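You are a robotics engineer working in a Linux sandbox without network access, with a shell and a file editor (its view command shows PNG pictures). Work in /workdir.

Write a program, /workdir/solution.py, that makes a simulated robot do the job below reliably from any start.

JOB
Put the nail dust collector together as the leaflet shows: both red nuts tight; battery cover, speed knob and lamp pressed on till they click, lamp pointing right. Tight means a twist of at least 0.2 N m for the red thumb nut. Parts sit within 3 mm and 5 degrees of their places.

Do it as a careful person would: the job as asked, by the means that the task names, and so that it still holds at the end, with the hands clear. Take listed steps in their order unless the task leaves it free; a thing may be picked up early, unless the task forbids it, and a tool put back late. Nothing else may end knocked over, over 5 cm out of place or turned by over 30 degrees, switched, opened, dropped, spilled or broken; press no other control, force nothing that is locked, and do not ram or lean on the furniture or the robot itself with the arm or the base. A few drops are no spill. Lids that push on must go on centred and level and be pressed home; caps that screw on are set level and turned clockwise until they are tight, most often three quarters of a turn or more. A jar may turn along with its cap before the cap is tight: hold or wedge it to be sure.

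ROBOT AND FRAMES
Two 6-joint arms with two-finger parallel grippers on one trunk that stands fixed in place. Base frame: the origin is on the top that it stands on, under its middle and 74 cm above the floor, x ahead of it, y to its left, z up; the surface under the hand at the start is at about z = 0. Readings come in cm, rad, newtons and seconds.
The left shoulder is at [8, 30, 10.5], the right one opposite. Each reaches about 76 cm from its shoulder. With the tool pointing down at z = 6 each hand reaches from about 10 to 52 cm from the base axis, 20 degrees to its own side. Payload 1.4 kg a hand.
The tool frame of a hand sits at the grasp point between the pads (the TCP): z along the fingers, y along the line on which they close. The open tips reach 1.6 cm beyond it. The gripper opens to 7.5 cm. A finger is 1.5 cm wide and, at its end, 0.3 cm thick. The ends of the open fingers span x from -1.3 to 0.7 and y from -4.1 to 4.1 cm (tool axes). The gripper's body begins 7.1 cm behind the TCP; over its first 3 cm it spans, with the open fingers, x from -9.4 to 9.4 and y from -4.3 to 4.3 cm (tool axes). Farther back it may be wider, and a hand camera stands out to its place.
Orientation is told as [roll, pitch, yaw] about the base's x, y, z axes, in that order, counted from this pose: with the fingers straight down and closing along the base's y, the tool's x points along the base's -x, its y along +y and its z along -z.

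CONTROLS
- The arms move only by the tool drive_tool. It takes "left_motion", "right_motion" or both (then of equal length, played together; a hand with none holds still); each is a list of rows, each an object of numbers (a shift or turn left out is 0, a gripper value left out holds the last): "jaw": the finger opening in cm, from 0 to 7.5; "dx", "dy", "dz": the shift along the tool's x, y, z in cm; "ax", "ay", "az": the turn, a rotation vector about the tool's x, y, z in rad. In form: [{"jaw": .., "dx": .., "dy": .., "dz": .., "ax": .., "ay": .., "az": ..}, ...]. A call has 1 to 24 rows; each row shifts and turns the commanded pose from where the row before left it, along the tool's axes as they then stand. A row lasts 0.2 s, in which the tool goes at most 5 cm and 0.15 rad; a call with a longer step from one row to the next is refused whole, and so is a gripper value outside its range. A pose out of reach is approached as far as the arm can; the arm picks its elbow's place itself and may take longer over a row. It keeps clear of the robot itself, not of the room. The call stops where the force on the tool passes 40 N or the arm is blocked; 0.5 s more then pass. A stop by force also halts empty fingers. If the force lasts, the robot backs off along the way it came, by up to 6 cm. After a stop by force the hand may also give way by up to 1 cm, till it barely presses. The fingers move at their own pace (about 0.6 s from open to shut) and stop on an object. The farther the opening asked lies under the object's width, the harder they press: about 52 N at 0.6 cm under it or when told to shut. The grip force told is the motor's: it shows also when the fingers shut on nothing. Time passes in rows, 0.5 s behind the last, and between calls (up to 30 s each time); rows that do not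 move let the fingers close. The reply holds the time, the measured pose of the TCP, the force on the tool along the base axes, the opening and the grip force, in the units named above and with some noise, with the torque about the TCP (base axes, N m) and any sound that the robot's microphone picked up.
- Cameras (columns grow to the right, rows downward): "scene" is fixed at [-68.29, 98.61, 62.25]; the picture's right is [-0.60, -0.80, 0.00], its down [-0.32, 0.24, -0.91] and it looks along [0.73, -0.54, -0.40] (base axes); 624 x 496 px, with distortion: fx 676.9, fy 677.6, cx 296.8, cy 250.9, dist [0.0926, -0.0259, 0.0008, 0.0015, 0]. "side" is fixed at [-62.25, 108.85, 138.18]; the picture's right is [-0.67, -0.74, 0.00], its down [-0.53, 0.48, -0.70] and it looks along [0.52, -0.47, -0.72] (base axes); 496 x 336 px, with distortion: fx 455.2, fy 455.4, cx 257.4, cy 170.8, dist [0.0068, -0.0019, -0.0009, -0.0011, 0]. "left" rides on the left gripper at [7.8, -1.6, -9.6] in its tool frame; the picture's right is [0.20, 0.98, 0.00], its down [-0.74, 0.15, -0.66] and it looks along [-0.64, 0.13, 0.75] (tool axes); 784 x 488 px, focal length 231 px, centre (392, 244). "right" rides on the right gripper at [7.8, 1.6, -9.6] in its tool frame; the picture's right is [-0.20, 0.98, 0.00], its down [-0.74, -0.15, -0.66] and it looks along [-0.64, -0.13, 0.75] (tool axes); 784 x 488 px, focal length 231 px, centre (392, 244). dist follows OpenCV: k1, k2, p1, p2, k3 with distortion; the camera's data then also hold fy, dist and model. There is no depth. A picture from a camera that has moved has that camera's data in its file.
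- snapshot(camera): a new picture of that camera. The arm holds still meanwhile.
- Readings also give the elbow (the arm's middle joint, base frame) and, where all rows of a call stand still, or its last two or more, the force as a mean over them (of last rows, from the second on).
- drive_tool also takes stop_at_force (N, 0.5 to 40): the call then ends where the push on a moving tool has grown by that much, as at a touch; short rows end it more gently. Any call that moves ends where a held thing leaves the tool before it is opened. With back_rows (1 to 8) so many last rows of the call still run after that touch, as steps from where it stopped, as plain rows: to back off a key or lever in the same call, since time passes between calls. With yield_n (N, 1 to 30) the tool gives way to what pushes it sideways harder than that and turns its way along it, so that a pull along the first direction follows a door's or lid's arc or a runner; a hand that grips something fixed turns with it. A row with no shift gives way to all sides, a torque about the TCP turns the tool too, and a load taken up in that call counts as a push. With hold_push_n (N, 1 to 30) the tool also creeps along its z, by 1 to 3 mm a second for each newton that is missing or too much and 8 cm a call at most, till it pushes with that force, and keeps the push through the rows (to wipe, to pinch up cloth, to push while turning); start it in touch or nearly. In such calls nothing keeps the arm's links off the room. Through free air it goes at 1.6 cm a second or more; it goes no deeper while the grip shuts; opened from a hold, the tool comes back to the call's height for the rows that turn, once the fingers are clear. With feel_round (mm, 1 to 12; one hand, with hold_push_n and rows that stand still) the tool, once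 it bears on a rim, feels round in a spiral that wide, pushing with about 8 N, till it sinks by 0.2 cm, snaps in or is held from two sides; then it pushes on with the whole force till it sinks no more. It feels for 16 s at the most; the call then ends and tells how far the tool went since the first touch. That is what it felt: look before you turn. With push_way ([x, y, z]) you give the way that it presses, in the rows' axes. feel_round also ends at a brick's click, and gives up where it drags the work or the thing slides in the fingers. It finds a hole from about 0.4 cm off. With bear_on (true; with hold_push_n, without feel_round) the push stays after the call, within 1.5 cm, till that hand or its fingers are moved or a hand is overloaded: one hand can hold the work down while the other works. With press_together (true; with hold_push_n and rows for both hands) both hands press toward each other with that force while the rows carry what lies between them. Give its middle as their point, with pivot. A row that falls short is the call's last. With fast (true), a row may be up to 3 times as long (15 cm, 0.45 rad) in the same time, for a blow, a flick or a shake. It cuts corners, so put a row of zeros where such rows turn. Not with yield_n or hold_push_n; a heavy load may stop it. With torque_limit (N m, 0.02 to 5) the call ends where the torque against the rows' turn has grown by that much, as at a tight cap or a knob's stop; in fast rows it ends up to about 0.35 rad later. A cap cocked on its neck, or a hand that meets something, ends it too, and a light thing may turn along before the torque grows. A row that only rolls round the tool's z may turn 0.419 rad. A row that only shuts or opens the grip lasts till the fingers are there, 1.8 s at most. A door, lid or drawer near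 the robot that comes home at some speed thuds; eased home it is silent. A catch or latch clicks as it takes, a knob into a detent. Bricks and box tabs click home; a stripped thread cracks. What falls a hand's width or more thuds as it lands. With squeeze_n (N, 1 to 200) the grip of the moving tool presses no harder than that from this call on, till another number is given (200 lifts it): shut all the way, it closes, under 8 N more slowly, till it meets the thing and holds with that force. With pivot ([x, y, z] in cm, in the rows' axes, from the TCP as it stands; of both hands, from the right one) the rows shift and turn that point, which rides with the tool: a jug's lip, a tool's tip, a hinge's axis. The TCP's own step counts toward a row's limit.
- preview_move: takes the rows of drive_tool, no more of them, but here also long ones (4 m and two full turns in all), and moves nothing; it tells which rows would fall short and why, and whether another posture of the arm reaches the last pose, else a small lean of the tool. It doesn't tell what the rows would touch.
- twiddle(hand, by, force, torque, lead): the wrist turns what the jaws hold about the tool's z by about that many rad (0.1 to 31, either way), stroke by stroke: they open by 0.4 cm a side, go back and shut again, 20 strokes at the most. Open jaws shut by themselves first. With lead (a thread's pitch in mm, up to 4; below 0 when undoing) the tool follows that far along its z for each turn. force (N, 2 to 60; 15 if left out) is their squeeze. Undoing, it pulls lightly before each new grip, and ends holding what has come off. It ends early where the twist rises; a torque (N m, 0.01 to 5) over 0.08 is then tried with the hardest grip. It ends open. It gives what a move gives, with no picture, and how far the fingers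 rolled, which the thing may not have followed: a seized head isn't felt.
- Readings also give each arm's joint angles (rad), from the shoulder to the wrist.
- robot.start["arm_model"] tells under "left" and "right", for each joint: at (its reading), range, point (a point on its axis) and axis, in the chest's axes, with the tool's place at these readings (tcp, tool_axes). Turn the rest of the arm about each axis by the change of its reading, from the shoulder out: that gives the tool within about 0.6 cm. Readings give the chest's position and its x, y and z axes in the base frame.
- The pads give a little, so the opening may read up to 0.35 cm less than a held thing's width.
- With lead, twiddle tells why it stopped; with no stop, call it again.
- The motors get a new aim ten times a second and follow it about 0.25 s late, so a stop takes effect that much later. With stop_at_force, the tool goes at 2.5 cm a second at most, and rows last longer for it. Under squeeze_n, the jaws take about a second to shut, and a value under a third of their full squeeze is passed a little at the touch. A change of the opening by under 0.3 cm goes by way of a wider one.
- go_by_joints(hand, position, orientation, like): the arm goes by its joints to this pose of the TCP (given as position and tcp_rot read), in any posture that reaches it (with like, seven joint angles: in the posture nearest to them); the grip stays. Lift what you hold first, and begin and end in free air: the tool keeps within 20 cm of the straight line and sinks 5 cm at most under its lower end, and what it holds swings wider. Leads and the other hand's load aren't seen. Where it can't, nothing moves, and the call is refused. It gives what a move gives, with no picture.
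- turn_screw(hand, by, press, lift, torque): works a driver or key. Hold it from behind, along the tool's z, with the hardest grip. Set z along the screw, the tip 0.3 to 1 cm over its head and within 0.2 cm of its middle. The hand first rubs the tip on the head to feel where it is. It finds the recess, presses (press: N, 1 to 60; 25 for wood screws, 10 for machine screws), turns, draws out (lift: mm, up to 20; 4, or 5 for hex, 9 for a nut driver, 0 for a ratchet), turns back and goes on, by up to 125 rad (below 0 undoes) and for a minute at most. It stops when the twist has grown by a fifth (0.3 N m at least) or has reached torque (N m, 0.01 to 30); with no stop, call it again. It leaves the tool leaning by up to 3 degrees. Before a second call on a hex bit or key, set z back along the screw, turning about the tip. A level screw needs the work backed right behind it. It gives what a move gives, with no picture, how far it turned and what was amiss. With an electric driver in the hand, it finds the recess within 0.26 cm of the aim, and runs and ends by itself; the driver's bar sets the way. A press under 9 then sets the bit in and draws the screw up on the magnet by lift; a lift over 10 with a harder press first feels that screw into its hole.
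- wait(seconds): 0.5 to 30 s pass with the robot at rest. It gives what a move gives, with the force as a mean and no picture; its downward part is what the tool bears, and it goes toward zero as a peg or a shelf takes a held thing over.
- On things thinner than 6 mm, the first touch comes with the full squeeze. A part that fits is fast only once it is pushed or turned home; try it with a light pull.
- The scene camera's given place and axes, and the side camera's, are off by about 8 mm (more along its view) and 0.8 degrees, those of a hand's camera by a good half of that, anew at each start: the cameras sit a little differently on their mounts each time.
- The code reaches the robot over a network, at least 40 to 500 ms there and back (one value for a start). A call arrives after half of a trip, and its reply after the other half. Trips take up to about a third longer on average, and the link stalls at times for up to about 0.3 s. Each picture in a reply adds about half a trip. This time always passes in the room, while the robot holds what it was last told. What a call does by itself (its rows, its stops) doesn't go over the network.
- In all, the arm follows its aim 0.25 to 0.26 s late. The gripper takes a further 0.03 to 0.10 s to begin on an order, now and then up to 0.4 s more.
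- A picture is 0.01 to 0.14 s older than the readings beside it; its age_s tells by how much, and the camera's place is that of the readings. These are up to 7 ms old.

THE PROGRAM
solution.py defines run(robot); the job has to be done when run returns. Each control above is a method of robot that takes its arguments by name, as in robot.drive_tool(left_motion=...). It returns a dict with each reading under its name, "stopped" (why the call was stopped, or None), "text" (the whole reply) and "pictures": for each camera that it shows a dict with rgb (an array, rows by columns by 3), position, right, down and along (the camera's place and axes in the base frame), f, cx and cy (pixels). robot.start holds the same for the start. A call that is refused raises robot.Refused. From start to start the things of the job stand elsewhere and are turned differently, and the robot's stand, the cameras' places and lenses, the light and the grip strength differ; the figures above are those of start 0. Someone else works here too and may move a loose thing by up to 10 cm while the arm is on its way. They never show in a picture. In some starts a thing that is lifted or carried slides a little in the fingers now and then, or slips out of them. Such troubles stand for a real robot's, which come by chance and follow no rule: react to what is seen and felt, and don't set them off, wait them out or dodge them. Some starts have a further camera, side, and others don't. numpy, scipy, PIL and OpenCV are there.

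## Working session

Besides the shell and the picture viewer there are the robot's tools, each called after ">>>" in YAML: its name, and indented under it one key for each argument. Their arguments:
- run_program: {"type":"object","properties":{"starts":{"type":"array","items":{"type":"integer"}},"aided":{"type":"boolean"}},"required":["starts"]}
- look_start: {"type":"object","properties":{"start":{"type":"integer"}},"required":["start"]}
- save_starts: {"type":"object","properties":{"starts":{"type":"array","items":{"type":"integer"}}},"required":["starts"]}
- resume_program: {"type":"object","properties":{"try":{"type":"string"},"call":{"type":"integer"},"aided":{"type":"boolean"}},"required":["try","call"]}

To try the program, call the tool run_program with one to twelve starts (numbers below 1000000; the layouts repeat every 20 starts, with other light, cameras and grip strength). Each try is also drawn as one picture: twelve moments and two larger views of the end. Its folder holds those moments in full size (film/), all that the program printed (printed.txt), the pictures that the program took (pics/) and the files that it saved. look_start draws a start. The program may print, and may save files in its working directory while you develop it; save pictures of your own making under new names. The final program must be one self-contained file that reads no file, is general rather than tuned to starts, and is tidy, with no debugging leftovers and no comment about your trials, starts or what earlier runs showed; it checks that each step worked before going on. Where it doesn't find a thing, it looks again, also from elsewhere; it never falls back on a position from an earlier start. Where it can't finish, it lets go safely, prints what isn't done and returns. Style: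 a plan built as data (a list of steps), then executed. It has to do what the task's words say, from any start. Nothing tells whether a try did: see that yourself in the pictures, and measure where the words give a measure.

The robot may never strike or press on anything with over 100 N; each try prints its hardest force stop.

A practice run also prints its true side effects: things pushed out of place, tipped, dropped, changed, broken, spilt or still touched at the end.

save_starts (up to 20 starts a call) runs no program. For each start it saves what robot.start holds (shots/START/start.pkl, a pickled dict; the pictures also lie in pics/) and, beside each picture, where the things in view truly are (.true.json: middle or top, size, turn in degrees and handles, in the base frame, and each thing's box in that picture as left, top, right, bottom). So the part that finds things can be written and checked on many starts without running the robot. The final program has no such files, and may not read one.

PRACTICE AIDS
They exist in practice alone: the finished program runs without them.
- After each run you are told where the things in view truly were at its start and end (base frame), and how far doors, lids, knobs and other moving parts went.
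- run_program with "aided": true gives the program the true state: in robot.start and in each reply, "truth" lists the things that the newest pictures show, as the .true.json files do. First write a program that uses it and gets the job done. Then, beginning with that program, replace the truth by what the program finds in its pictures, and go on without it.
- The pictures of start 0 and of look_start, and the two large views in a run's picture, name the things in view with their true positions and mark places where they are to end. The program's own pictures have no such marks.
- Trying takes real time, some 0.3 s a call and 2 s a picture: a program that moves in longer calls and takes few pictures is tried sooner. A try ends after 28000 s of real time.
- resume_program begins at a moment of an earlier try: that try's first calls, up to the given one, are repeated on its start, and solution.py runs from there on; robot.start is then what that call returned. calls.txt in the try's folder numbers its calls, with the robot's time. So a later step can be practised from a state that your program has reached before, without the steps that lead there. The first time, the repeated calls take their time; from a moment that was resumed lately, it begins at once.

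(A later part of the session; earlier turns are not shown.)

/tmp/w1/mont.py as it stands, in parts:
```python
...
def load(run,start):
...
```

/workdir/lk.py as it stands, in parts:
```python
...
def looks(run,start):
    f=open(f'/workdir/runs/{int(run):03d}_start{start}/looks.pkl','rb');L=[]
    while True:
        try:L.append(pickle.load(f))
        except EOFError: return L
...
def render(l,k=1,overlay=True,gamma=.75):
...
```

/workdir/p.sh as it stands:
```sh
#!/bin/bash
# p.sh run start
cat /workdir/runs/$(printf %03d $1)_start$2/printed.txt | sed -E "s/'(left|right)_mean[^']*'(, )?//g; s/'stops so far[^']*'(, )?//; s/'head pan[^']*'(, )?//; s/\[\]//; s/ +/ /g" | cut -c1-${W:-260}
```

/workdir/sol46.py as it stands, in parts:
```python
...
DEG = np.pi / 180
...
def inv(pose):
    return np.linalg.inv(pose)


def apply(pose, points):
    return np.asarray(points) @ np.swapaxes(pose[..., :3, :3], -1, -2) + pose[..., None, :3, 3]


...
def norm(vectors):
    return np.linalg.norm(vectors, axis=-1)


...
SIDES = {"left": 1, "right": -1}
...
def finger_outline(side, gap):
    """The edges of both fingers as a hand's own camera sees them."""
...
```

```bash
cd /workdir && W=210 bash p.sh 47 153 | grep -E "first nut (ins|PICK)"; W=230 bash p.sh 47 153 | sed -n '/STEP 4/,$p' | grep -v "^ *$" | head -40
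```

```text
 > first nut PICK right 0 0 2.52 T[ 47.24 0.27] z-3.30 yaw-90 tilt0
 > first nut ins [ 0.07 0.17 2.35 -0.01] [-0.01 0.04] [ 0.00 0.00 0.00] 0.1 False T[ 0.04 -0.02] z2.60 yaw-15 tilt1
 > first nut ins [-0.06 0.15 2.08 -0.01] [-0.01 0.04] [-0.04 -0.07 0.01] 0.19 False T[-0.06 -0.02] z2.40 yaw-15 tilt1
 > first nut ins [ 0.01 0.03 1.65 -0.01] [-0.01 0.04] [-0.01 -0.14 0.01] 0.27 False T[ 0.04 -0.13] z1.90 yaw-15 tilt1
 > first nut ins [ 0.04 0.02 1.21 -0.01] [-0.01 0.04] [-0.03 -0.13 0.02] 0.27 False T[ 0.04 -0.13] z1.50 yaw-15 tilt1
 > first nut ins [ 0.02 0.02 0.88 -0.02] [-0.01 0.04] [-0.05 -0.12 0.02] 0.27 False T[ 0.04 -0.13] z1.20 yaw-15 tilt1
 > first nut ins [-0.01 0.13 0.31 0.04] [-0.01 0.04] [-0.07 -0.11 0.03] 0.27 False T[-0.06 -0.02] z0.60 yaw-15 tilt0
 > first nut ins [ 0.09 0.20 0.36 -0.07] [-0.01 0.04] [-0.07 -0.11 0.03] 0.27 True T[-0.06 -0.02] z0.60 yaw-15 tilt0
=== STEP 4 place second nut cpu 65
STATE s4 call 97
 > second nut PICK right 39 -16 2.52 T[ 5.26 -12.13] z-3.30 yaw-51 tilt0
 #98 t188.8 r [ 18.10 -36.57 12.03] F [0.8, 0.7, 0.9] [0.01, 0.05, -0.02] g 3.38 0.0 
 #99 t189.9 r [ 18.09 -36.52 11.98] F [-0.4, -1.1, 1.0] [-0.01, -0.01, -0.01] g 4.28 0.0 
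 look #100 nudge [-0.02 0.04 -0.02 -0.01 -0.17 -0.01] housing 0.92/0.98/1535| fan 0.70/0.76/650| cover 0.91/0.92/131| rest 0.88/0.90/471| knob 0.78/0.63/124| nut 0.83/0.99/142| lamp 0.79/0.71/222
 #101 t194.1 r [ 16.06 -32.73 4.73] F [-0.4, -0.7, 0.5] [0.01, 0.05, 0.03] g 4.28 0.1 
 look #102 nudge [ 0.01 0.03 -0.04 0.04 -0.01 -0.01] housing 0.80/0.84/1589| fan 0.76/0.94/690| cover 0.87/0.79/409| rest 0.84/0.50/214| nut 0.87/0.92/176
 #103 t196.1 r [ 16.07 -32.71 2.82] F [-1.9, 0.1, 9.9] [-1.01, 0.23, 0.2] g 4.25 0.1 
 look #104 nudge [ 0.03 0.03 -0.07 0.16 -0.20 0.17] housing 0.88/0.92/1397| fan 0.73/0.88/615| cover 0.86/0.87/410| rest 0.97/0.50/66| nut 0.83/0.94/199
 #105 t197.6 r [ 16.05 -32.75 2.82] F [-0.4, 0.3, 11.9] [-1.35, 0.22, 0.18] g 4.25 0.0 
 #106 t198.4 r [ 16.05 -32.73 2.79] F [-0.5, -1.2, 17.5] [-2.06, 0.34, 0.22] g 4.25 0.0 
 #107 t199.3 r [ 15.97 -32.64 2.82] F [-0.9, -1.4, 22.7] [-2.65, 0.14, 0.02] g 4.25 0.2 
 #108 t200.1 r [ 15.99 -32.64 2.78] F [0.4, -5.0, 26.4] [-3.06, 0.39, 0.31] g 4.25 0.0 
 #109 t201.0 r [ 15.94 -32.61 2.68] F [1.2, -7.7, 31.0] [-3.46, 0.54, 0.3] g 4.25 0.0 
 #110 t201.8 r [ 15.92 -32.61 2.62] F [1.2, -5.7, 32.6] [-3.61, 0.71, 0.49] g 4.22 0.1 
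 #111 t202.6 r [ 16.01 -32.54 2.53] F [0.7, -8.5, 34.9] [-3.94, 0.83, 0.29] g 4.2 0.0 
 #112 t203.5 r [ 16.63 -31.64 3.50] F [1.7, -0.8, -1.0] [0.02, -0.05, -0.05] g 2.7 0.1 {'squeeze_n': 200} stopped in row 1 (right hand): the force on the tool passed its limit at 40 N (the readings are from after the stop); the co
 #113 t204.4 r [ 16.74 -31.50 3.85] F [0.4, -0.6, -1.7] [-0.02, 0.0, 0.02] g 2.7 0.0 
 #114 t205.4 r [ 16.67 -31.56 3.83] F [-1.0, 2.0, -0.1] [-0.03, -0.05, -0.18] g 3.6 0.1 
 #115 t207.1 r [ 16.72 -31.49 6.32] F [-1.3, -3.0, -1.3] [-0.05, -0.04, -0.03] g 3.6 0.0 
place second nut: the second nut is not where it should be
 #116 t213.7 r [ 18.68 -50.09 24.22] F [0.5, -4.4, 4.6] [0.06, 0.02, 0.04] g 3.6 0.1 
 #117 t218.8 l [ 15.62 -10.36 26.13] F [-4.7, 5.8, -5.9] [0.0, -0.09, 0.06] g 7.5 0.0 
 look #118 nudge [ 0.07 -0.01 -0.00 -0.14 -0.14 0.02] housing 0.92/0.92/1513| filter 0.91/0.92/507| fan 0.66/0.84/342| cover 0.97/0.86/120| rest 0.91/0.80/315| knob 0.90/0.57/74| nut 0.83/0.97/91[ 0.02 -0.02 0.66 0.00 -0.00 0.01]|
 #119 t224.8 l [ 18.79 49.82 24.29] F [2.1, 1.7, 4.9] [-0.08, 0.05, 0.06] g 7.5 0.1 
 #120 t229.5 r [ 25.19 -42.30 25.94] F [-1.3, 0.1, -2.7] [0.0, 0.07, 0.0] g 3.6 0.1 
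 look #121 nudge [-0.02 0.06 -0.02 0.09 0.17 0.21] housing 0.85/0.99/502| filter 0.86/0.90/56| cover 0.82/0.98/181| rest 0.90/0.94/288| knob 0.82/0.91/103| nut 0.75/0.93/99[-0.04 0.11 0.00 -0.00 -0.00 -0.00]| lamp 0.88/0.69/144
 #122 t231.8 r [ 28.23 -34.75 25.82] F [-2.0, -2.5, -3.6] [-0.04, -0.09, 0.01] g 3.6 0.2 
 look #123 nudge [-0.05 0.06 0.04 0.20 0.13 0.18] housing 0.86/0.99/843| fan 0.77/0.64/129| cover 0.83/0.97/228| rest 0.92/0.90/370| knob 0.80/0.90/126| nut 0.80/0.94/105| lamp 0.99/0.82/72
 #124 t234.7 r [ 26.00 -19.25 25.86] F [0.8, -1.0, -1.5] [0.0, 0.0, 0.03] g 3.6 0.1 
 look #125 nudge [-0.10 0.02 0.21 0.07 -0.03 0.05] housing 0.88/0.67/1894| filter 0.89/0.91/255| grille 0.95/0.35/292| fan 0.64/0.85/574| brush 0.67/0.67/125| knob 0.85/0.47/224| nut 0.82/0.69/66[ 0.01 -0.05 -0.06 0.01 -0.01 0.00]
 > second nut FOUND [ 0.66] [ 18.55 -30.90 0.02] False T[ 4.66 -10.22] z-3.30 yaw-73 tilt0
 > second nut JUDGE [ 4.52 -10.02 -3.48 -0.01 -0.02 -0.06] -3.49 False T[ 4.66 -10.22] z-3.30 yaw-73 tilt0
 > second nut PICK right 32 -21 2.52 T[ 4.66 -10.22] z-3.30 yaw-73 tilt0
 #126 t270.3 r [ 27.52 -16.59 27.13] F [-1.1, -0.2, -3.0] [-0.02, -0.06, 0.03] g 3.6 0.1 
 #127 t275.9 r [ 39.14 -32.94 23.68] F [1.4, -0.5, 3.3] [-0.02, 0.07, 0.05] g 3.6 0.0 
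 #128 t281.3 r [ 34.67 -58.76 20.44] F [0.8, -0.2, 0.9] [0.01, 0.04, -0.01] g 3.6 0.0 
 #129 t287.0 r [ 19.92 -47.50 4.43] F [-0.9, 3.5, -1.1] [-0.04, 0.03, -0.06] g 3.6 0.0 
 #130 t289.0 r [ 17.30 -40.39 4.31] F [-0.1, 3.4, -1.4] [-0.08, 0.05, -0.08] g 3.6 0.1 
```

```bash
cd /workdir && cat src/f_scene.py; cat src/d_arm.py | sed -n 1,166p
```

```text
# ---------------------------------------------------------------- what is known of the scene

NUDGE = spread(0.08, 0.2)
FLAT = spread([0.5, 0.5, 0.01], [0.02, 0.02, 3])
LOOSE, SEATED = spread(0.3, 4), spread(0.12, [1, 1, 1.5])
SLIDING, SINKING = spread([0.12, 0.025, 0.12], [1, 5, 1]), spread([0, 0, 0.45], 0)
PADS = shift(z=TIP - 0.4)
RECOGNISED = 0.5
ROUND = 15 * DEG


class Thing:
    """A rigid thing; its pose is kept relative to what carries it (the table, an arm or the housing)."""

    def __init__(self, name, shape, period=2 * np.pi):
        self.name, self.shape, self.period = name, shape, period
        self.carrier = self.local = None
        self.found = self.seated = False

    @property
    def pose(self):
        return self.local if self.carrier is None else self.carrier.pose @ self.local

    @property
    def looseness(self):
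        """Covariance of the twist by which it may move unawares on what carries it."""
        if isinstance(self.carrier, Arm):
            return carried_over(SLIDING, inv(self.local) @ PADS) + SINKING
        if self.carrier is None:
            return on_table(self.local)
        return SEATED if self.seated else LOOSE

    @property
    def fallen(self):
        return self.pose[Z, Z] < 0.6

    def discernible(self, doubt):
        """This covariance without the turn about its own axis if the thing is round."""
        scale = np.r_[np.ones(5), 1 if self.period > ROUND else 0.05]
        return doubt * np.outer(scale, scale)


def carried_over(doubt, pose):
    """The covariance of a twist about this pose, told in the frame in which the pose is given."""
    return adjoint(pose) @ doubt @ adjoint(pose).T


def on_table(pose):
    """Covariance of the twist by which a thing at this pose may slide about on the table."""
    return carried_over(FLAT, inv(pose) @ shift(*pose[:3, 3]))


def misfit(thing, pose):
    """Covariance of a sighting's error that comes from a shape being slightly unlike the real thing."""
    depth = np.r_[inv(pose)[:3, 3] * 0.07 / norm(thing.shape.outline[:, :2]).max(), 0, 0, 0]
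    return spread(0.02, 0.08 + 1 / thing.shape.radius) + np.outer(depth, depth)


class Scene:
    """Joint estimate (a Kalman filter) of the arms' errors and the poses of all things."""

    def __init__(self, arms, things):
        self.arms, self.things = arms, things
        doubts = [np.diag(ERROR_DEVIATIONS ** 2)] * len(arms) + [np.eye(6)] * len(things)
        ends = np.cumsum([len(doubt) for doubt in doubts])
        self.slots = {owner: slice(end - len(doubt), end) for owner, doubt, end in zip(arms + things, doubts, ends)}
        self.doubt = block_diag(*doubts)
        for arm in arms:
            self.anchor(arm)

    def anchor(self, arm):
        """Uses that the readings place the fingers within millimetres in the middle of the arm's range."""
        read = arm.foot @ shift(33.7, 0, 1.5) @ DOWN
        joints, info = solve(arm.foot, read), inv(spread(0.35, 90))
        change, self.doubt, _ = self.weigh(self.tool_slopes(arm, joints, 0), 0, info,
                                           info @ to_twist(inv(arm.model(joints, 0)) @ read))
        self.correct(change)

    def other(self, arm):
        return self.arms[1 - self.arms.index(arm)]

    def known(self, but=()):
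        return [thing for thing in self.things if thing.found and thing not in but]

    def carried(self, carrier):
        return [thing for thing in self.known() if thing.carrier is carrier]

    def put(self, thing, pose, doubt, carrier=None):
        """Starts the estimate of a thing afresh at this pose in the base frame."""
        thing.carrier, thing.local = carrier, pose if carrier is None else inv(carrier.pose) @ pose
        thing.found, thing.seated, slot = True, False, self.slots[thing]
        self.doubt[slot] = self.doubt[:, slot] = 0
        self.unsettle(thing, doubt)

    def unsettle(self, thing, doubt):
        self.doubt[self.slots[thing], self.slots[thing]] += thing.discernible(doubt)

    def tool_slopes(self, arm, joints, play):
        """How the tool's twist in this posture depends on the estimate."""
        slopes = np.zeros((6, len(self.doubt)))
        varied = arm.model(joints, play, arm.errors + 1e-6 * np.eye(len(arm.errors)))
        slopes[:, self.slots[arm]] = to_twist(inv(arm.model(joints, play)) @ varied).T / 1e-6
        return slopes

    def expect(self, view, thing):
        """A thing's pose before the camera, and how its twist depends on the estimate and on the view's nudge."""
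        slopes = np.zeros((6, len(self.doubt)))
        slopes[:, self.slots[thing]] = np.eye(6)
        if thing.carrier is view.arm:
            return inv(view.arm.mount) @ thing.local, slopes, np.zeros((6, 6))
        if isinstance(thing.carrier, Thing):
            slopes[:, self.slots[thing.carrier]] = adjoint(inv(thing.local))
        from_tool = inv(view.tool) @ thing.pose
        by_nudge = -adjoint(inv(from_tool))
        return inv(view.arm.mount) @ from_tool, slopes + by_nudge @ self.tool_slopes(view.arm, view.joints, view.play), by_nudge

    def correct(self, change):
        for arm in self.arms:
            arm.errors = arm.errors + change[self.slots[arm]]
        for thing in self.known():
            thing.local = thing.local @ from_twist(change[self.slots[thing]])

    def weigh(self, slopes, noise, info, pull):
        """Kalman step: the change of the estimate, its new doubt, and the weighted surprise."""
        shared = self.doubt @ slopes.T
        damping = inv(np.eye(len(info)) + info @ (slopes @ shared + noise))
        doubt = self.doubt - shared @ damping @ info @ shared.T
        return shared @ damping @ pull, (doubt + doubt.T) / 2, damping @ pull

    def calibrate(self, views):
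        """Tunes the arms' errors till the rays to features that two pictures share meet."""
        pairs = list(shared_features(views))
        noise, total = block_diag(*[NUDGE] * len(views)), np.zeros(len(self.doubt))
        for tolerance in np.geomspace(0.08, 0.003, 12):
            cameras = [view.camera for view in views]
            to_base = [adjoint(view.tool) for view in views]
            info, pull = np.zeros_like(noise), np.zeros(len(noise))
            for i, j, first, second in pairs:
                a, b = first @ cameras[i][:3, :3].T, second @ cameras[j][:3, :3].T
                start, end = cameras[i][:3, 3], cameras[j][:3, 3]
                normal = np.cross(a, b)
                by_a, by_b = np.cross(a, np.cross(b, end - start)), np.cross(b, np.cross(end - start, a))
                scale = np.sqrt(norm(by_a) ** 2 + norm(by_b) ** 2 + 1)
                miss = normal @ (end - start) / scale
                rows = np.c_[np.c_[-normal, by_a - np.cross(start, normal)] @ to_base[i],
                             np.c_[normal, by_b + np.cross(end, normal)] @ to_base[j]] / scale[:, None]
                weights = min(1, 30 / len(a)) / tolerance ** 2 / (1 + (miss / tolerance) ** 2) ** 2
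                index = np.r_[6 * i:6 * i + 6, 6 * j:6 * j + 6]
                info[np.ix_(index, index)] += rows.T @ (rows * weights[:, None])
                pull[index] -= rows.T @ (weights * miss)
            slopes = np.vstack([self.tool_slopes(view.arm, view.joints, view.play) for view in views])
            pull += info @ (slopes @ total + np.concatenate([view.nudge for view in views]))
            change, doubt, surprise = self.weigh(slopes, noise, info, pull)
            self.correct(change - total)
            total = change
            for view, nudge in zip(views, (noise @ surprise).reshape(-1, 6)):
                view.nudge = nudge
        self.doubt = doubt

    def predict(self, view, thing):
        """A thing's pose before the camera and the covariance of its twist."""
        pose, slopes, by_nudge = self.expect(view, thing)
        return pose, slopes @ self.doubt @ slopes.T + by_nudge @ NUDGE @ by_nudge.T

    def sight(self, view, thing, more_doubt=0):
        pose, doubt = self.predict(view, thing)
        bodies = [(other.shape, other.pose) for other in self.known([thing])]
        return view.sight(thing.shape, pose, doubt + more_doubt, lambda points: view.hides(points, bodies))

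    def surprise(self, view, thing, sighting, more_doubt=0):
        """How far a sighting lies from what was expected; 1 stands for five standard deviations."""
        pose, doubt = self.predict(view, thing)
        damping = inv(np.eye(6) + sighting.info @ (doubt + more_doubt + misfit(thing, pose)))
        return sighting.twist @ damping @ sighting.info @ sighting.twist / 25

    def recognise(self, view, thing):
        """Sights a thing where it should be or else close by, in which case it is taken to have moved."""
        steady = self.sight(view, thing)
        enough = 0.85 if thing.carrier is view.arm else 0.7
        if steady is None or steady.match > enough and self.surprise(view, thing, steady) < 1:
            return steady
        jump = thing.discernible(thing.looseness)
        moved = self.sight(view, thing, jump)
        if moved is None or moved.match <= RECOGNISED:
            return steady
        margin = 0.3 if isinstance(thing.carrier, Thing) else -0.05 if self.surprise(view, thing, steady) > 1 else 0.1
        if thing.carrier is view.arm:
            margin += 0.35 * self.surprise(view, thing, moved, jump)
        if moved.match < steady.match + margin:
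            return steady
        self.unsettle(thing, jump * (self.surprise(view, thing, moved) > 1))
        return moved

    def sightings(self, thing, views):
        """Sights a thing in the pictures that show it best."""
        bodies = [(other.shape, other.pose) for other in self.known([thing])]

        def showing(view):
            points = apply(inv(view.camera) @ thing.pose, thing.shape.points[::len(thing.shape.points) // 25])
            return np.mean(~view.hides(points, bodies)) ** 2 / norm(points).mean()

        return list(filter(None, (self.sight(view, thing) for view in sorted(views, key=showing)[-4:])))

    def try_out(self, thing, views, pose, doubt, carrier):
        """Moves a guess to where most pictures put the thing; returns how well its edges and colour then fit, and the guess."""
        self.put(thing, pose, doubt, carrier)
        twists = [s.twist for s in self.sightings(thing, views) if s.match > RECOGNISED]
        guess = pose @ from_twist(np.median(twists + [np.zeros(6)], 0)), doubt / 6, carrier
        self.put(thing, *guess)
        return np.mean([s.match * s.tint for s in self.sightings(thing, views)] or 0), guess

    def observe(self, view, things):
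        """Updates the estimate from a picture; returns how well those of the things match that should show in it."""
        view.nudge = np.zeros(6)
        sightings = {thing: self.recognise(view, thing) for thing in things}
        self.last = sightings
        seen = {thing: s for thing, s in sightings.items() if s and s.match > RECOGNISED}
        if seen:
            poses, slopes, by_nudge = zip(*(self.expect(view, thing) for thing in seen))
            slopes, by_nudge = np.vstack(slopes), np.vstack(by_nudge)
            noise = by_nudge @ NUDGE @ by_nudge.T + block_diag(*map(misfit, seen, poses))
            change, self.doubt, surprise = self.weigh(slopes, noise, block_diag(*[s.info for s in seen.values()]),
                                                      np.concatenate([s.pull for s in seen.values()]))
            self.correct(change)
            view.nudge = NUDGE @ by_nudge.T @ surprise
        return {thing: s.match for thing, s in sightings.items() if s and s.length > 15 * thing.shape.radius}


# ---------------------------------------------------------------- the arms

TIP = 1.6
MAX_JAW = 7.5
STICKING = 0.35 * DEG
# A finger's corners at its tip and at four levels behind that.
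FINGER_LEVELS = np.array([[(0.48, 0, z), (0.48, front, z), (x, 0, z), (x, back, z)] for z, front, x, back in (
    (TIP, 0.26, -0.8, 0.26), (-1.13, 0.74, -2.8, 0.4), (-4.1, 2.0, -5.7, 1.7), (-5.35, 2.4, -9, 2.4), (-6.9, 2.5, -9, 2.5))])
FINGER = reduce(Shape.solid, itertools.pairwise(FINGER_LEVELS), Shape())
PALM = Shape().solid(box(5, 4.9, -10, -6.3, at=(-4.4, 0)))
# Balls (x, y, z, radius) that cover the links, by their place in the chain.
LINK_BALLS = {
    0: [(0, 0, -7, 4.2), (2, 0, 0, 4.8)],
    1: [(0, 0, z, 4.0) for z in (6, 11, 16, 21)] + [(0, 0, 26.4, 5.5)],
    2: [(-4, 0, 3, 4.8)] + [(-6, 0, z, 3.8) for z in (8, 12, 16, 20)] + [(-6, 0, 24.5, 4.4)],
    3: [(0, 0, 7.4, 4.2), (-6, 0, 7.4, 4.4)],
    5: [(0, 0, 4.5, 3.4)],
    6: [(-3, -3.5, -6, 4.8), (-3, 3.5, -6, 4.8), (-1, -3.8, -1, 2.6), (-1, 3.8, -1, 2.6), (8, 0, -10.3, 3), (4, 0, -10.5, 1.5)],
}
FEET = np.array([(6.7, 30 * side + y, 4.7, 4.2) for side in SIDES.values() for y in np.linspace(-7.7, 7.7, 9)])
MAST = Shape().solid(lathe((5.5, 0), (5, 6))).solid([ring(3.5, 3.5, 3.5, 6), ring(3.5, 3.5, 3.5, 60, (-15, 0))])
# Errors of such an arm, typical and their deviation: the joints' zeros, their sag per N m and
# their play (degrees); then the twists of the foot, of five links and of the tool (cm, degrees).
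ERROR_UNITS = np.ravel([[DEG] * 6] * 3 + [[1, 1, 1, DEG, DEG, DEG]] * 7)
TYPICAL_ERRORS = ERROR_UNITS * np.ravel(
    [[0, 0.4, -0.1, 0, 0, 0], [0, 0.01, 0.05, 0.43, 0.96, 0], [-0.11, -0.03, -0.01, -0.01, -0.02, 0],
     [0.25, 0, -0.4, 0, -0.9, 0]] + [[0] * 6] * 5 + [[0.07, 0, -0.2, 0, 0, 0]])
ERROR_DEVIATIONS = ERROR_UNITS * np.ravel(
    [[0.4, 0.5, 0.6, 2.3, 1.6, 3], [0, 0.03, 0.03, 0.06, 0.08, 0], [0.03] * 6, [1, 0.45, 0.25, 0.25, 0.3, 0]]
    + [[0.12, 0.04, 0.12, 0.1, 0.1, 0.1]] * 5 + [[0.1, 0.05, 0.1, 0.17, 0.15, 0.4]])


def finger_outline(side, gap):
    """The edges of both fingers as a hand's own camera sees them."""
    blade = [(0.48, 2.28, -4.81), (0.48, 0.74, -1.13), (0.46, 0.26, 1.6), (0.43, 0, 1.6), (-0.79, 0, 1.57),
             (-4.09, 0, -2.83)]
    strokes = [(-side, [(-1.01, 2.48, -6.11), (0.53, 2.5, -6.09)] + blade), (-side, [(0.53, 2.5, -6.09), (0.51, 0, -6.22)]),
               (side, [(0.3, 2.47, -6.18)] + blade), (side, [(0.56, -3.5, -6.32), (0.57, -1.4, -6.32)])]
    shape = Shape(0.22)
    for sign, stroke in strokes:
        for start, end in itertools.pairwise((np.array(stroke) + [0, gap / 2, 0]) * [1, sign, 1]):
            shape.line(start, end)
    return shape


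def hand_solids(gap):
    """(shape, pose in the tool's axes) of the palm and the fingers."""
    return [(PALM, np.eye(4))] + [(FINGER, np.diag([1, side, 1, 1]) @ shift(y=gap / 2)) for side in (1, -1)]


def hand_probes(side, gap):
    """Balls (x, y, z, radius) in the tool's axes that stand for a hand when room is checked."""
    edges = np.linspace(FINGER_LEVELS[:3], FINGER_LEVELS[1:4], 4)[1:].reshape(-1, 3)
    flank = np.linspace(FINGER_LEVELS[2:4, 1], FINGER_LEVELS[2:4, 3], 5)[1:-1]
    finger = np.vstack([FINGER_LEVELS[0], edges, *flank]) + [0, gap / 2, 0]
    palm = lattice(np.linspace(-9, 0.6, 6), np.linspace(-1, 1, 7) * max(4.9, gap / 2 + 2.5), [-6.3])
    points = np.pad(np.vstack([finger, finger * [1, -1, 1], palm]), ((0, 0), (0, 1)))
    return np.vstack([points, (8.4, -1.7 * side, -10.3, 2.1), (4, 0, -10.5, 1.5), (-7, -2, -9, 2.5), (-7, 2, -9, 2.5)])


def weight_torques(joints):
    """Torque of the arm's own weight on each joint, in N m."""
    poses = chain(np.eye(4), joints)
    at, along = [pose[..., :3, 3] for pose in poses], poses[6][..., :3, Z]
    masses = ((1, 1.4, (at[1] + at[2]) / 2), (2, 1.0, (at[2] + at[3]) / 2), (3, 0.47, (at[3] + at[4]) / 2),
              (4, 0.4, at[4] + 3 * along), (5, 0.6, at[4] + 8 * along))
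    return np.stack([sum((np.cross(centre - at[j], [0, 0, -0.098 * kg]) * poses[j][..., :3, axis]).sum(-1)
                         for link, kg, centre in masses if link >= j) for j, axis in enumerate(AXES)], -1)


def camera_pose(picture):
    pose = shift(*picture["position"])
    pose[:3, :3] = Rotation.from_matrix(np.transpose([picture[key] for key in ("right", "down", "along")])).as_matrix()
    return pose


class Arm:
    """Readings, commanded posture and calibration of one arm."""

    def __init__(self, hand, start):
        self.hand = hand
        self.foot = shift(6, 30 * SIDES[hand], 10.5)
        self.parked = posture(SIDES[hand] * 1.0, 21, 30.5, 0.41, 0, 0)
        self.errors = TYPICAL_ERRORS
        self.play = np.zeros(6)
        self.joints = self.aim = self.passed = solve(self.foot, self.read_pose(start))
        self.told_mount = self.mount = inv(self.read_pose(start)) @ camera_pose(start["pictures"][hand])
        self.nudge, self.nudged_at = np.zeros(6), self.joints
        self.blocked = np.zeros((0, 6))
        self.note(start)

    def read_pose(self, reply):
        roll, pitch, yaw = reply[self.hand + "_tcp_rot"]
        return shift(*reply[self.hand + "_position"]) @ turn(Z, yaw) @ turn(Y, pitch) @ turn(X, roll) @ DOWN

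    def note(self, reply):
        self.joints = solve(self.foot, self.read_pose(reply))
        self.gap = reply[self.hand + "_finger_gap"]
        self.squeeze = reply[self.hand + "_gripper_force"]
        self.torque = np.array(reply[self.hand + "_ft_torque"])
        self.pass_through(self.joints)

    def pass_through(self, joints):
        """Keeps track of the side of its play on which each joint lies."""
        self.play = np.clip(self.play + (joints - self.passed) / (0.13 * DEG), -1, 1)
        self.passed = joints

    @property
    def limits(self):
        """The range of the readings within which the joints truly stay off their stops."""
        return LOWEST - np.minimum(self.errors[:6], 0), HIGHEST - np.maximum(self.errors[:6], 0)

    def leeway(self, joints):
        """Angle left to the nearest joint limit; negative if the posture is impossible."""
        lowest, highest = self.limits
        return np.nan_to_num(np.minimum(joints - lowest, highest - joints), nan=-9).min(-1)

    def top_pitch(self, joints):
        """The greatest pitch of the wrist at which the arm is sure to follow in such a posture."""
        return self.limits[1][3] - 0.04 - 0.6 * stretch(joints)

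    def motor_pose(self, joints):
        return chain(self.foot, joints)[-1]

    def model(self, joints, play, errors=None):
        """Where the tool truly is when the motors read these angles."""
        zero, sag, slack, *twists = np.split(self.errors if errors is None else errors, 10, -1)
        links = [link @ from_twist(twist) for link, twist in zip(LINKS, twists)]
        return chain(self.foot, joints + zero + sag * weight_torques(joints) + slack * play, links)[-1]

    def tool_at(self, joints):
        """The model, corrected near the posture of the last picture by what that picture showed."""
        nearness = np.exp(-(norm(joints - self.nudged_at) / 0.5) ** 2)
        return self.model(joints, self.play) @ from_twist(self.nudge * nearness[..., None])

    @property
    def pose(self):
        return self.tool_at(self.joints)

    def joints_for(self, tool):
        """Motor angles that truly put the tool at this pose; NaN where it is out of reach."""
        joints = solve(self.foot, tool)
        for _ in range(3):
            known = np.where(np.isnan(joints), self.joints, joints)
            joints = solve(self.foot, tool @ inv(self.tool_at(known)) @ self.motor_pose(known))
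        return joints

    def rough_joints_for(self, tool):
        """The same within a degree, quickly."""
        zero, _, _, foot, *_, tip = np.split(self.errors, 10)
        return solve(self.foot @ from_twist(foot), tool @ inv(from_twist(tip))) - zero

    def eased(self, tool):
        """This pose, leaning outwards about the fingertips as far as the range of the wrist and the elbow demands."""
        joints = np.nan_to_num(self.rough_joints_for(tool))
        pivot = shift(*np.moveaxis(tool[..., :3, :] @ [0, 0, TIP, 1], -1, 0)) @ turn(Z, joints[..., 0])
        lean = np.maximum(1.8 * (joints[..., 3] + 0.015 - self.top_pitch(joints)), stretch(joints) - 0.15).clip(0, 0.2)
        return pivot @ turn(Y, -lean) @ inv(pivot) @ tool

    def balls(self, joints, links, as_read=False):
        """The balls that cover these links, where they truly are or else where the motors read them."""
        errors = self.errors * (not as_read)
        poses = chain(self.foot @ from_twist(errors[18:24]), joints + errors[:6])
        return np.concatenate([carry(poses[k], np.array(LINK_BALLS[k])) for k in links], -2)
```

```bash
cd /workdir && cat lk.py; cat > t67.py <<'E'
import pickle,sys,glob,numpy as np
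from sol46 import *
np.set_printoptions(precision=2,suppress=True,linewidth=220,floatmode='fixed',sign=' ')
def loads(p):
    f=open(p,'rb')
    while 1:
        try: yield pickle.load(f)
        except EOFError: return
names=sys.argv[1].split(',')
for d in sys.argv[2:]:
    L=list(loads(d+'/looks.pkl'))
    for name in set(n for l in L for n in l['held'] if n.split()[-1] in names):
        ls=[l for l in L if name in l['held']]
        out=[]
        for l in (ls[0],ls[-1]):
            key={'battery':'battery pack'}.get(name,name.split()[-1])
            P=[t for t in l['truth'] if key in t['name']]
            pose=l['poses'][name]
            p=min(P,key=lambda t:norm(np.array(t['centre'])-pose[:3,3]))
            loc=inv(l['tool'])@pose
            cam=inv(l['camera'])@pose
            out.append(f"dz{pose[2,3]-p['foot_top_z'][0]: .2f} loc{loc[:3,3]} r{norm(cam[:3,3]):.2f}")
        print(d[5:],name[:6],l['hand'][0],len(ls),*out,'hz',round(l['poses']['housing'][2,3],2),'mount',(inv(l['tool'])@l['camera'])[:3,3],'f',np.round(l['f'],1), 'tilt',round(np.arccos(-loc[2,2])/DEG))
E
python t67.py nut runs/047_start* runs/041_start*
```

```text
# usage: lk.py run start n[,n...] [zoom] [crop x0 y0 x1 y1]
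from dev import *
def looks(run,start):
    f=open(f'/workdir/runs/{int(run):03d}_start{start}/looks.pkl','rb');L=[]
    while True:
        try:L.append(pickle.load(f))
        except EOFError: return L
def stream(run,start):
    f=open(f'/workdir/runs/{int(run):03d}_start{start}/log.pkl','rb');L=[]
    while True:
        try:L.append(pickle.load(f))
        except EOFError: return L
SH={p.name:p.shape for p in make_parts()};SH['housing']=housing_shape();SH['leaflet']=leaflet_shape()
def render(l,k=1,overlay=True,gamma=.75):
    im=cv2.imdecode(l['jpg'],1);im=(255*(im/255.)**gamma).astype(np.uint8)
    im=cv2.resize(im,None,fx=k,fy=k,interpolation=cv2.INTER_CUBIC);f=l.get('f',230.6)
    if overlay:
      for n,P in l['poses'].items():
        sh=SH[n];T=inv(l['camera'])@P;p=apply(T,sh.points[sh.facing(inv(T)[:3,3])]);p=p[p[:,2]>1]
        for m,Q in l['poses'].items():
            if m!=n and len(p):
                into=inv(Q)@l['camera'];p=p[~SH[m].hides(into[:3,3],apply(into,p))]
        for u in p[:,:2]/p[:,2:]*f+[391.5,243.5]:
            if abs(u).max()<2000: cv2.circle(im,(int((u[0]+.5)*k),int((u[1]+.5)*k)),int(k>2),(0,255,0) if n not in l['held'] else (0,255,255),-1)
    return im[::-1,::-1].copy()
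if __name__=='__main__':
    L={l['n']:l for l in looks(sys.argv[1],sys.argv[2])};ns=[int(x) for x in sys.argv[3].split(',')]
    k=float(sys.argv[4]) if len(sys.argv)>4 else 1;ims=[render(L[abs(n)],k,n>0) for n in ns]
    if len(sys.argv)>5:
        x0,y0,x1,y1=[int(float(x)*k) for x in sys.argv[5:9]];ims=[i[y0:y1,x0:x1] for i in ims]
    mont(ims,max(1,min(len(ims),1600//ims[0].shape[1])),'/workdir/v/a.png',labels=ns)
047_start150 first  r 4 dz 0.09 loc[-0.25 -0.02  1.98] r13.98 dz-0.30 loc[-0.20 -0.04  1.96] r13.94 hz 0.24 mount [ 7.37  1.82 -9.59] f 230.6 tilt 1
047_start153 first  r 4 dz-0.10 loc[-0.10  0.00  2.13] r14.71 dz-0.03 loc[-0.08  0.01  2.16] r14.72 hz 0.21 mount [ 8.14  2.01 -9.90] f 230.6 tilt 2
047_start157 first  l 6 dz 0.08 loc[-0.24 -0.01  2.18] r14.16 dz 0.06 loc[-0.10  0.01  2.21] r14.64 hz 0.12 mount [  7.75  -1.34 -10.08] f 230.6 tilt 1
047_start157 second l 4 dz-0.04 loc[-0.20  0.00  2.07] r14.59 dz-0.12 loc[-0.18  0.02  2.07] r14.57 hz 0.12 mount [  7.75  -1.34 -10.08] f 230.6 tilt 1
041_start127 first  l 6 dz 0.07 loc[-0.23  0.01  2.16] r13.68 dz 0.07 loc[-0.18  0.00  2.02] r14.30 hz 0.06 mount [ 7.96 -1.75 -9.61] f 230.6 tilt 0
041_start127 second l 4 dz 0.01 loc[-0.09 -0.00  2.15] r14.36 dz 0.00 loc[-0.08  0.00  2.16] r14.36 hz 0.06 mount [ 7.96 -1.75 -9.61] f 230.6 tilt 1
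041_start128 first  l 4 dz-0.00 loc[-0.16  0.00  2.01] r14.58 dz-0.04 loc[-0.14  0.01  2.03] r14.58 hz 0.04 mount [  7.94  -1.44 -10.02] f 230.6 tilt 1
041_start128 second l 4 dz-0.08 loc[-0.22  0.00  2.05] r14.64 dz-0.05 loc[-0.21  0.01  2.08] r14.66 hz 0.04 mount [  7.94  -1.44 -10.02] f 230.6 tilt 1
041_start131 first  r 5 dz 0.06 loc[-0.16 -0.01  1.99] r13.59 dz-0.04 loc[-0.13 -0.01  1.99] r13.57 hz 0.13 mount [ 7.27  1.87 -9.23] f 230.6 tilt 0
041_start131 second r 4 dz 0.00 loc[-0.26  0.00  2.11] r13.74 dz-0.06 loc[-0.25  0.00  2.11] r13.74 hz 0.12 mount [ 7.27  1.87 -9.23] f 230.6 tilt 0
041_start132 first  r 4 dz 0.02 loc[-0.20  0.01  2.00] r14.37 dz 0.06 loc[-0.21  0.02  2.01] r14.39 hz -0.01 mount [ 7.73  1.49 -9.90] f 230.6 tilt 1
041_start132 second r 4 dz 0.27 loc[-0.31 -0.00  2.15] r14.57 dz-0.22 loc[-0.25 -0.00  2.17] r14.55 hz -0.01 mount [ 7.73  1.49 -9.90] f 230.6 tilt 7
041_start133 first  r 4 dz-0.02 loc[-0.11  0.01  2.13] r13.80 dz-0.09 loc[-0.10  0.01  2.16] r13.81 hz -0.07 mount [ 7.17  1.64 -9.47] f 230.6 tilt 1
041_start133 second r 6 dz 0.15 loc[-0.54 -0.14  2.39] r14.26 dz-0.14 loc[-0.02  0.01  2.26] r13.85 hz -0.08 mount [ 7.17  1.64 -9.47] f 230.6 tilt 1
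041_start135 first  r 4 dz 0.02 loc[-0.23 -0.00  2.01] r14.76 dz-0.10 loc[-0.22 -0.01  2.04] r14.78 hz 0.0 mount [ 8.23  1.72 -9.96] f 230.6 tilt 1
041_start135 second r 4 dz 0.07 loc[-0.22  0.00  2.02] r14.77 dz-0.01 loc[-0.23  0.00  2.04] r14.78 hz 0.0 mount [ 8.23  1.72 -9.96] f 230.6 tilt 6
041_start137 first  l 6 dz-0.04 loc[-0.29 -0.00  2.14] r14.63 dz 0.01 loc[-0.05  0.00  2.12] r14.56 hz -0.02 mount [ 8.22 -1.43 -9.78] f 230.6 tilt 1
041_start137 second l 4 dz-0.02 loc[-0.29  0.01  2.18] r14.74 dz-0.01 loc[-0.26  0.00  2.18] r14.73 hz -0.02 mount [ 8.22 -1.43 -9.78] f 230.6 tilt 8
041_start138 first  r 9 dz-0.04 loc[-0.21 -0.02  2.02] r13.55 dz-0.02 loc[-0.14 -0.02  2.05] r13.52 hz 0.18 mount [ 7.58  1.41 -8.97] f 230.6 tilt 2
041_start138 second r 4 dz 0.00 loc[-0.14 -0.01  2.09] r13.56 dz 0.13 loc[-0.16 -0.00  2.08] r13.56 hz 0.15 mount [ 7.58  1.41 -8.97] f 230.6 tilt 0
041_start139 first  r 4 dz-0.04 loc[-0.20 -0.00  2.15] r14.55 dz-0.08 loc[-0.20 -0.00  2.17] r14.56 hz 0.1 mount [ 7.88  1.36 -9.87] f 230.6 tilt 1
041_start139 second r 6 dz 0.09 loc[-0.14  0.14  2.17] r14.52 dz-0.05 loc[-0.31 -0.01  2.05] r14.53 hz 0.09 mount [ 7.88  1.36 -9.87] f 230.6 tilt 1
041_start141 first  l 4 dz 0.04 loc[-0.13  0.02  2.00] r12.91 dz-0.10 loc[-0.10  0.03  2.00] r12.89 hz 0.11 mount [ 7.32 -1.67 -8.40] f 230.6 tilt 1
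041_start141 second l 6 dz 0.25 loc[ 0.63 -0.02  2.32] r14.72 dz-0.16 loc[-0.27  0.03  1.98] r12.97 hz 0.1 mount [ 7.32 -1.67 -8.40] f 230.6 tilt 0
041_start143 first  r 4 dz-0.04 loc[-0.27 -0.01  2.02] r13.51 dz 0.04 loc[-0.25 -0.02  2.02] r13.50 hz 0.17 mount [ 6.97  1.33 -9.31] f 230.6 tilt 0
041_start143 second r 5 dz 0.05 loc[-0.20 -0.00  2.06] r13.51 dz 0.02 loc[-0.19 -0.00  2.03] r13.48 hz 0.16 mount [ 6.97  1.33 -9.31] f 230.6 tilt 1
041_start144 first  l 4 dz 0.42 loc[-0.19  0.00  2.14] r14.15 dz-0.15 loc[-0.18  0.02  2.15] r14.15 hz -0.02 mount [ 7.96 -0.94 -9.39] f 230.6 tilt 8
041_start144 second l 6 dz 0.53 loc[-0.49 -0.18  2.53] r13.87 dz-0.01 loc[-0.16  0.00  2.06] r14.06 hz -0.02 mount [ 7.96 -0.94 -9.39] f 230.6 tilt 1
```

```bash
cd /workdir && cat src/e_vision.py
```

```text
# ---------------------------------------------------------------- pictures

# A colour is (lightness over the table's, red over green, blue over green) as logarithms: middle, leeway.
COLOURS = {
    "white": ((0.8, 0.02, -0.02), (0.5, 0.12, 0.16)),
    "paper": ((0.4, 0.04, -0.08), (0.9, 0.2, 0.3)),
    "black": ((-0.8, 0, 0), (0.6, 0.15, 0.2)),
    "teal": ((0.3, -0.46, -0.03), (0.8, 0.22, 0.18)),
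    "copper": ((0.5, 0.2, -0.1), (1.0, 0.14, 0.18)),
    "blue": ((-0.1, -0.46, 0.6), (0.8, 0.3, 0.3)),
    "mauve": ((0.15, 0.06, 0.08), (0.5, 0.1, 0.14)),
    "red": ((-0.2, 1.02, -0.1), (0.9, 0.35, 0.25)),
    "pink": ((0.4, 0.38, 0.1), (0.7, 0.15, 0.15)),
    "purple": ((0, 0.36, 0.5), (0.7, 0.18, 0.2)),
}


def likeness(colour, rgb, table_tone):
    red, green, blue = np.moveaxis(np.log(rgb + np.float32(5)), -1, 0)
    values = ((red + green + blue) / 3 - table_tone, red - green, blue - green)
    return np.exp(-0.5 * sum(((value - middle) / leeway) ** 2 for value, middle, leeway in zip(values, *COLOURS[colour])))


def sample(image, pixels):
    return cv2.remap(image, pixels.astype(np.float32), None, cv2.INTER_LINEAR)


def edge_field(image, blur, faint):
    """Edge direction (as a doubled angle) at each pixel, fading out where the contrast is faint."""
    image = cv2.GaussianBlur(image, (0, 0), blur)
    gx, gy = cv2.Sobel(image, -1, 1, 0, scale=blur / 8), cv2.Sobel(image, -1, 0, 1, scale=blur / 8)
    xx, yy, xy = (cv2.transform(a * b, np.ones((1, 3))) for a, b in ((gx, gx), (gy, gy), (gx, gy)))
    return np.dstack([xx - yy, 2 * xy]) / (xx + yy + faint ** 2)[..., None]


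@dataclass
class Sighting:
    """What one picture says about the twist between a shape's expected and its true pose."""
    twist: np.ndarray
    info: np.ndarray
    pull: np.ndarray
    match: float
    tint: float
    length: float


class View:
    """One picture of a hand camera, with the state of the arms when it was taken."""

    def __init__(self, arm, picture, arms):
        self.arm, self.rgb, self.focal = arm, picture["rgb"], picture["f"]
        self.centre = np.array([picture["cx"], picture["cy"]]) - 0.5
        self.size = np.array(self.rgb.shape[1::-1])
        self.joints = arm.joints
        self.play, self.nudge = arm.play, np.zeros(6)
        self.own_hand = hand_solids(arm.gap)
        self.balls = np.vstack([each.balls(each.joints, [k for k in LINK_BALLS if k < 6 or each is not arm]) for each in arms])
        table = apply(inv(self.camera), lattice(np.arange(5, 68, 3.0), np.arange(-60, 61, 3.0), [0]))
        table = sample(self.rgb, self.project(table)[None])[0][~self.hides(table)]
        self.table_tone = float(np.log(np.median(table if len(table) > 20 else self.rgb) + 5))

    @property
    def tool(self):
        return self.arm.model(self.joints, self.play) @ from_twist(self.nudge)

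    @property
    def camera(self):
        return self.tool @ self.arm.mount

    def tones(self):
        """The picture on a scale on which equal contrasts give equal steps."""
        return cv2.LUT(self.rgb, np.log(np.arange(256, dtype=np.float32) + 60))

    def project(self, points):
        return points[..., :2] / np.maximum(points[..., 2:], 0.01) * self.focal + self.centre

    def rays(self, pixels):
        return unit(np.c_[(pixels - self.centre) / self.focal, np.ones(len(pixels))])

    def hides(self, points, bodies=()):
        """Which points (in the camera's axes) lie outside the picture, or behind the robot or the bodies."""
        tool = self.tool
        camera = tool @ self.arm.mount
        hidden = (abs(self.project(points) - self.centre) > self.size / 2 - 5).any(1)
        hidden |= (ray_gap(np.zeros(3), points, apply(inv(camera), self.balls[:, :3])) < self.balls[:, 3]).any(1)
        for shape, pose in [(s, tool @ p) for s, p in self.own_hand] + list(bodies):
            into = inv(pose) @ camera
            hidden |= shape.hides(into[:3, 3], apply(into, points), 0.1)
        return hidden

    def shows(self, points, bodies):
        """How sharply each point of the base frame shows."""
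        points = apply(inv(self.camera), points)
        return ~self.hides(points, bodies) / np.maximum(norm(points), 25) ** 2

    def trace(self, shape, index, pose):
        """Pixels, unit normals and weights of edge samples, and how a twist moves them along the normals."""
        points, tangents = apply(pose, shape.points[index]), shape.tangents[index] @ pose[:3, :3].T
        depth = points[:, 2:]
        along = (tangents[:, :2] * depth - points[:, :2] * tangents[:, 2:]) * self.focal / depth ** 2
        normals = unit(along)[:, ::-1] * [-1, 1]
        slope = np.c_[normals, -(normals * points[:, :2]).sum(1) / depth[:, 0]] * self.focal / depth @ pose[:3, :3]
        return (self.project(points), normals, shape.weights[index] * norm(along),
                np.c_[slope, np.cross(shape.points[index], slope)])

    def sight(self, shape, pose, doubt, hides):
        """Fits the shape's edges near this pose, whose twist has the covariance `doubt`."""
        def showing(at):
            index = shape.facing(inv(at)[:3, 3])
            return index[~hides(apply(at, shape.points[index]))]

        index = showing(pose)
        if len(index) < 12:
            return None
        tones = self.tones()
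        twist = self.hunt(tones, shape, index, pose, doubt)
        index = showing(pose @ from_twist(twist))
        if len(index) < 12:
            return None
        tones = cv2.GaussianBlur(tones, (0, 0), 0.7)
        for reach in (4, 3, 2.5, 2.5, 2.5):
            pixels, normals, lengths, slopes = self.trace(shape, index, pose @ from_twist(twist))
            offsets, strengths = nearest_edges(tones, pixels, normals, reach)
            weights = 0.4 * lengths * strengths / (1 + (3 * offsets / reach) ** 2) ** 2
            info = slopes.T @ (slopes * weights[:, None])
            pull = slopes.T @ (weights * offsets) + info @ twist
            twist = np.linalg.solve(info + inv(2 * doubt), pull)
        match = np.average(strengths * (abs(offsets) < 1), weights=lengths)
        return Sighting(twist, info, pull, match, self.tint(shape, pose @ from_twist(twist), hides), lengths.sum())

    def tint(self, shape, pose, hides):
        """How well the colour at the shape's spots fits; 0.5 if none of them shows."""
        spots = apply(pose, shape.spots)
        showing = ~hides(spots)
        if not showing.any():
            return 0.5
        return likeness(shape.colour, sample(self.rgb, self.project(spots[None, showing])), self.table_tone).mean()

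    def hunt(self, tones, shape, index, pose, doubt):
        """The twist, among many drawn from the doubt, under which most edges run as expected."""
        random = np.random.default_rng(0)
        index = random.permutation(index)[:160]
        pixels, normals, lengths, slopes = self.trace(shape, index, pose)
        blur = np.sqrt(np.average(((slopes @ doubt) * slopes).sum(1), weights=lengths))
        low = np.clip(pixels.min(0) - 6 * blur - 10, 0, self.size - 20).astype(int)
        high = np.clip(pixels.max(0) + 6 * blur + 10, low + 20, self.size).astype(int)
        tones = tones[low[1]:high[1], low[0]:high[0]]
        doubled = np.c_[normals[:, 0] ** 2 - normals[:, 1] ** 2, 2 * normals.prod(1)].astype(np.float32)
        root = np.linalg.cholesky(doubt)
        best, width = np.zeros((1, 6)), 1.6
        while blur * width > 0.9:
            draws = np.vstack([best, best[random.integers(len(best), size=700)] + width * random.normal(size=(700, 6))])
            points = apply((pose @ from_twist(draws @ root.T)).astype(np.float32), shape.points[index].astype(np.float32))
            found = sample(edge_field(tones, np.clip(blur * width / 4, 0.9, 3.5), 0.015), self.project(points) - low)
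            agreement = np.maximum(np.einsum("dpk,pk->dp", found, doubled), 0) ** 2
            score = agreement @ lengths / lengths.sum() - 0.002 * (draws ** 2).sum(1)
            best, width = draws[np.argsort(-score)[:15]], width / 2.2
        return root @ best[0]


def nearest_edges(tones, pixels, normals, reach):
    """Offset along each normal to the likeliest edge within reach, and how sure that edge is."""
    steps = np.arange(-reach - 1, reach + 1.01, 0.5)
    across = pixels[:, None] + steps[:, None] * normals[:, None]
    along = normals[:, None, ::-1] * [1, -1]
    lanes = [sample(tones, across + k * along) for k in (-1.3, 0, 1.3)]
    profile = sum(lanes) / 3
    lengthwise = norm(lanes[2] - lanes[0])[:, 1:-1] / 2.6
    contrast = np.maximum(norm(profile[:, 2:] - profile[:, :-2]), 1e-6) / 0.035
    parallel = (contrast * 0.035 > 2 * lengthwise)[:, 1:-1]
    before, here, after = contrast[:, :-2], contrast[:, 1:-1], contrast[:, 2:]
    offsets = steps[2:-2] + np.clip(0.25 * (before - after) / np.minimum(before - 2 * here + after, -1e-6), -0.5, 0.5)
    peaks = np.where((here > before) & (here >= after) & parallel, here, 0)
    best = np.arange(len(pixels)), (peaks / (peaks + 2) * np.exp(-(steps[2:-2] / reach) ** 2)).argmax(1)
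    return offsets[best], peaks[best] ** 2 / (peaks[best] ** 2 + 1)


def calibrate_mount(views):
    """Finds how a camera sits on its hand from where the fingers show in its pictures."""
    arm = views[0].arm
    outline, to_tool = finger_outline(SIDES[arm.hand], arm.gap), adjoint(arm.told_mount)
    doubt = to_tool @ spread(0.35, 0.22) @ to_tool.T
    sightings = [view.sight(outline, inv(arm.told_mount), doubt, lambda points: points[:, Z] < 0) for view in views]
    best = sorted(sightings, key=lambda sighting: sighting.match)[len(views) // 3:]
    twist = np.linalg.solve(sum(s.info for s in best) / 3 + inv(doubt), sum(s.pull for s in best) / 3)
    arm.mount = inv(from_twist(twist)) @ arm.told_mount


def shared_features(views):
    """For pairs of pictures: their numbers and the rays to the features that show in both."""
    sift, matcher, found = cv2.SIFT_create(600, contrastThreshold=0.015), cv2.BFMatcher(), []
    for view in views:
        points, descriptors = sift.detectAndCompute(cv2.cvtColor(view.rgb, cv2.COLOR_RGB2GRAY), None)
        rays = view.rays(np.reshape([point.pt for point in points], (-1, 2)))
        free = ~view.hides(100 * rays)
        found.append((rays[free], descriptors[free] if free.any() else []))
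    for (i, (rays_i, marks_i)), (j, (rays_j, marks_j)) in itertools.combinations(enumerate(found), 2):
        if min(len(marks_i), len(marks_j)) < 12:
            continue
        pairs = np.array([(a.queryIdx, a.trainIdx) for a, b in matcher.knnMatch(marks_i, marks_j, 2)
                          if a.distance < 0.7 * b.distance])
        if len(pairs) >= 12:
            yield i, j, rays_i[pairs[:, 0]], rays_j[pairs[:, 1]]
```

```bash
cd /workdir && cat > t68.py <<'E'
from lk import *
run,start=sys.argv[1:3]
L={l['n']:l for l in looks(run,start)}
ims=[]
for n in map(int,sys.argv[3].split(',')):
    l=L[n];k=3
    im=render(l,k)[::-1,::-1].copy()
    sh=finger_outline(SIDES[l['hand']],l['gap'])
    p=apply(inv(l['camera'])@l['tool'],sh.points)
    for u in p[:,:2]/p[:,2:]*230.6+[391.5,243.5]:
        cv2.circle(im,(int((u[0]+.5)*k),int((u[1]+.5)*k)),1,(255,255,0),-1)
    ims.append(im[k*100:k*460,k*240:k*550])
cv2.imwrite('v/a.png',np.hstack(ims))
E
python t68.py 47 150 94,98
```

```text
(no output)
```

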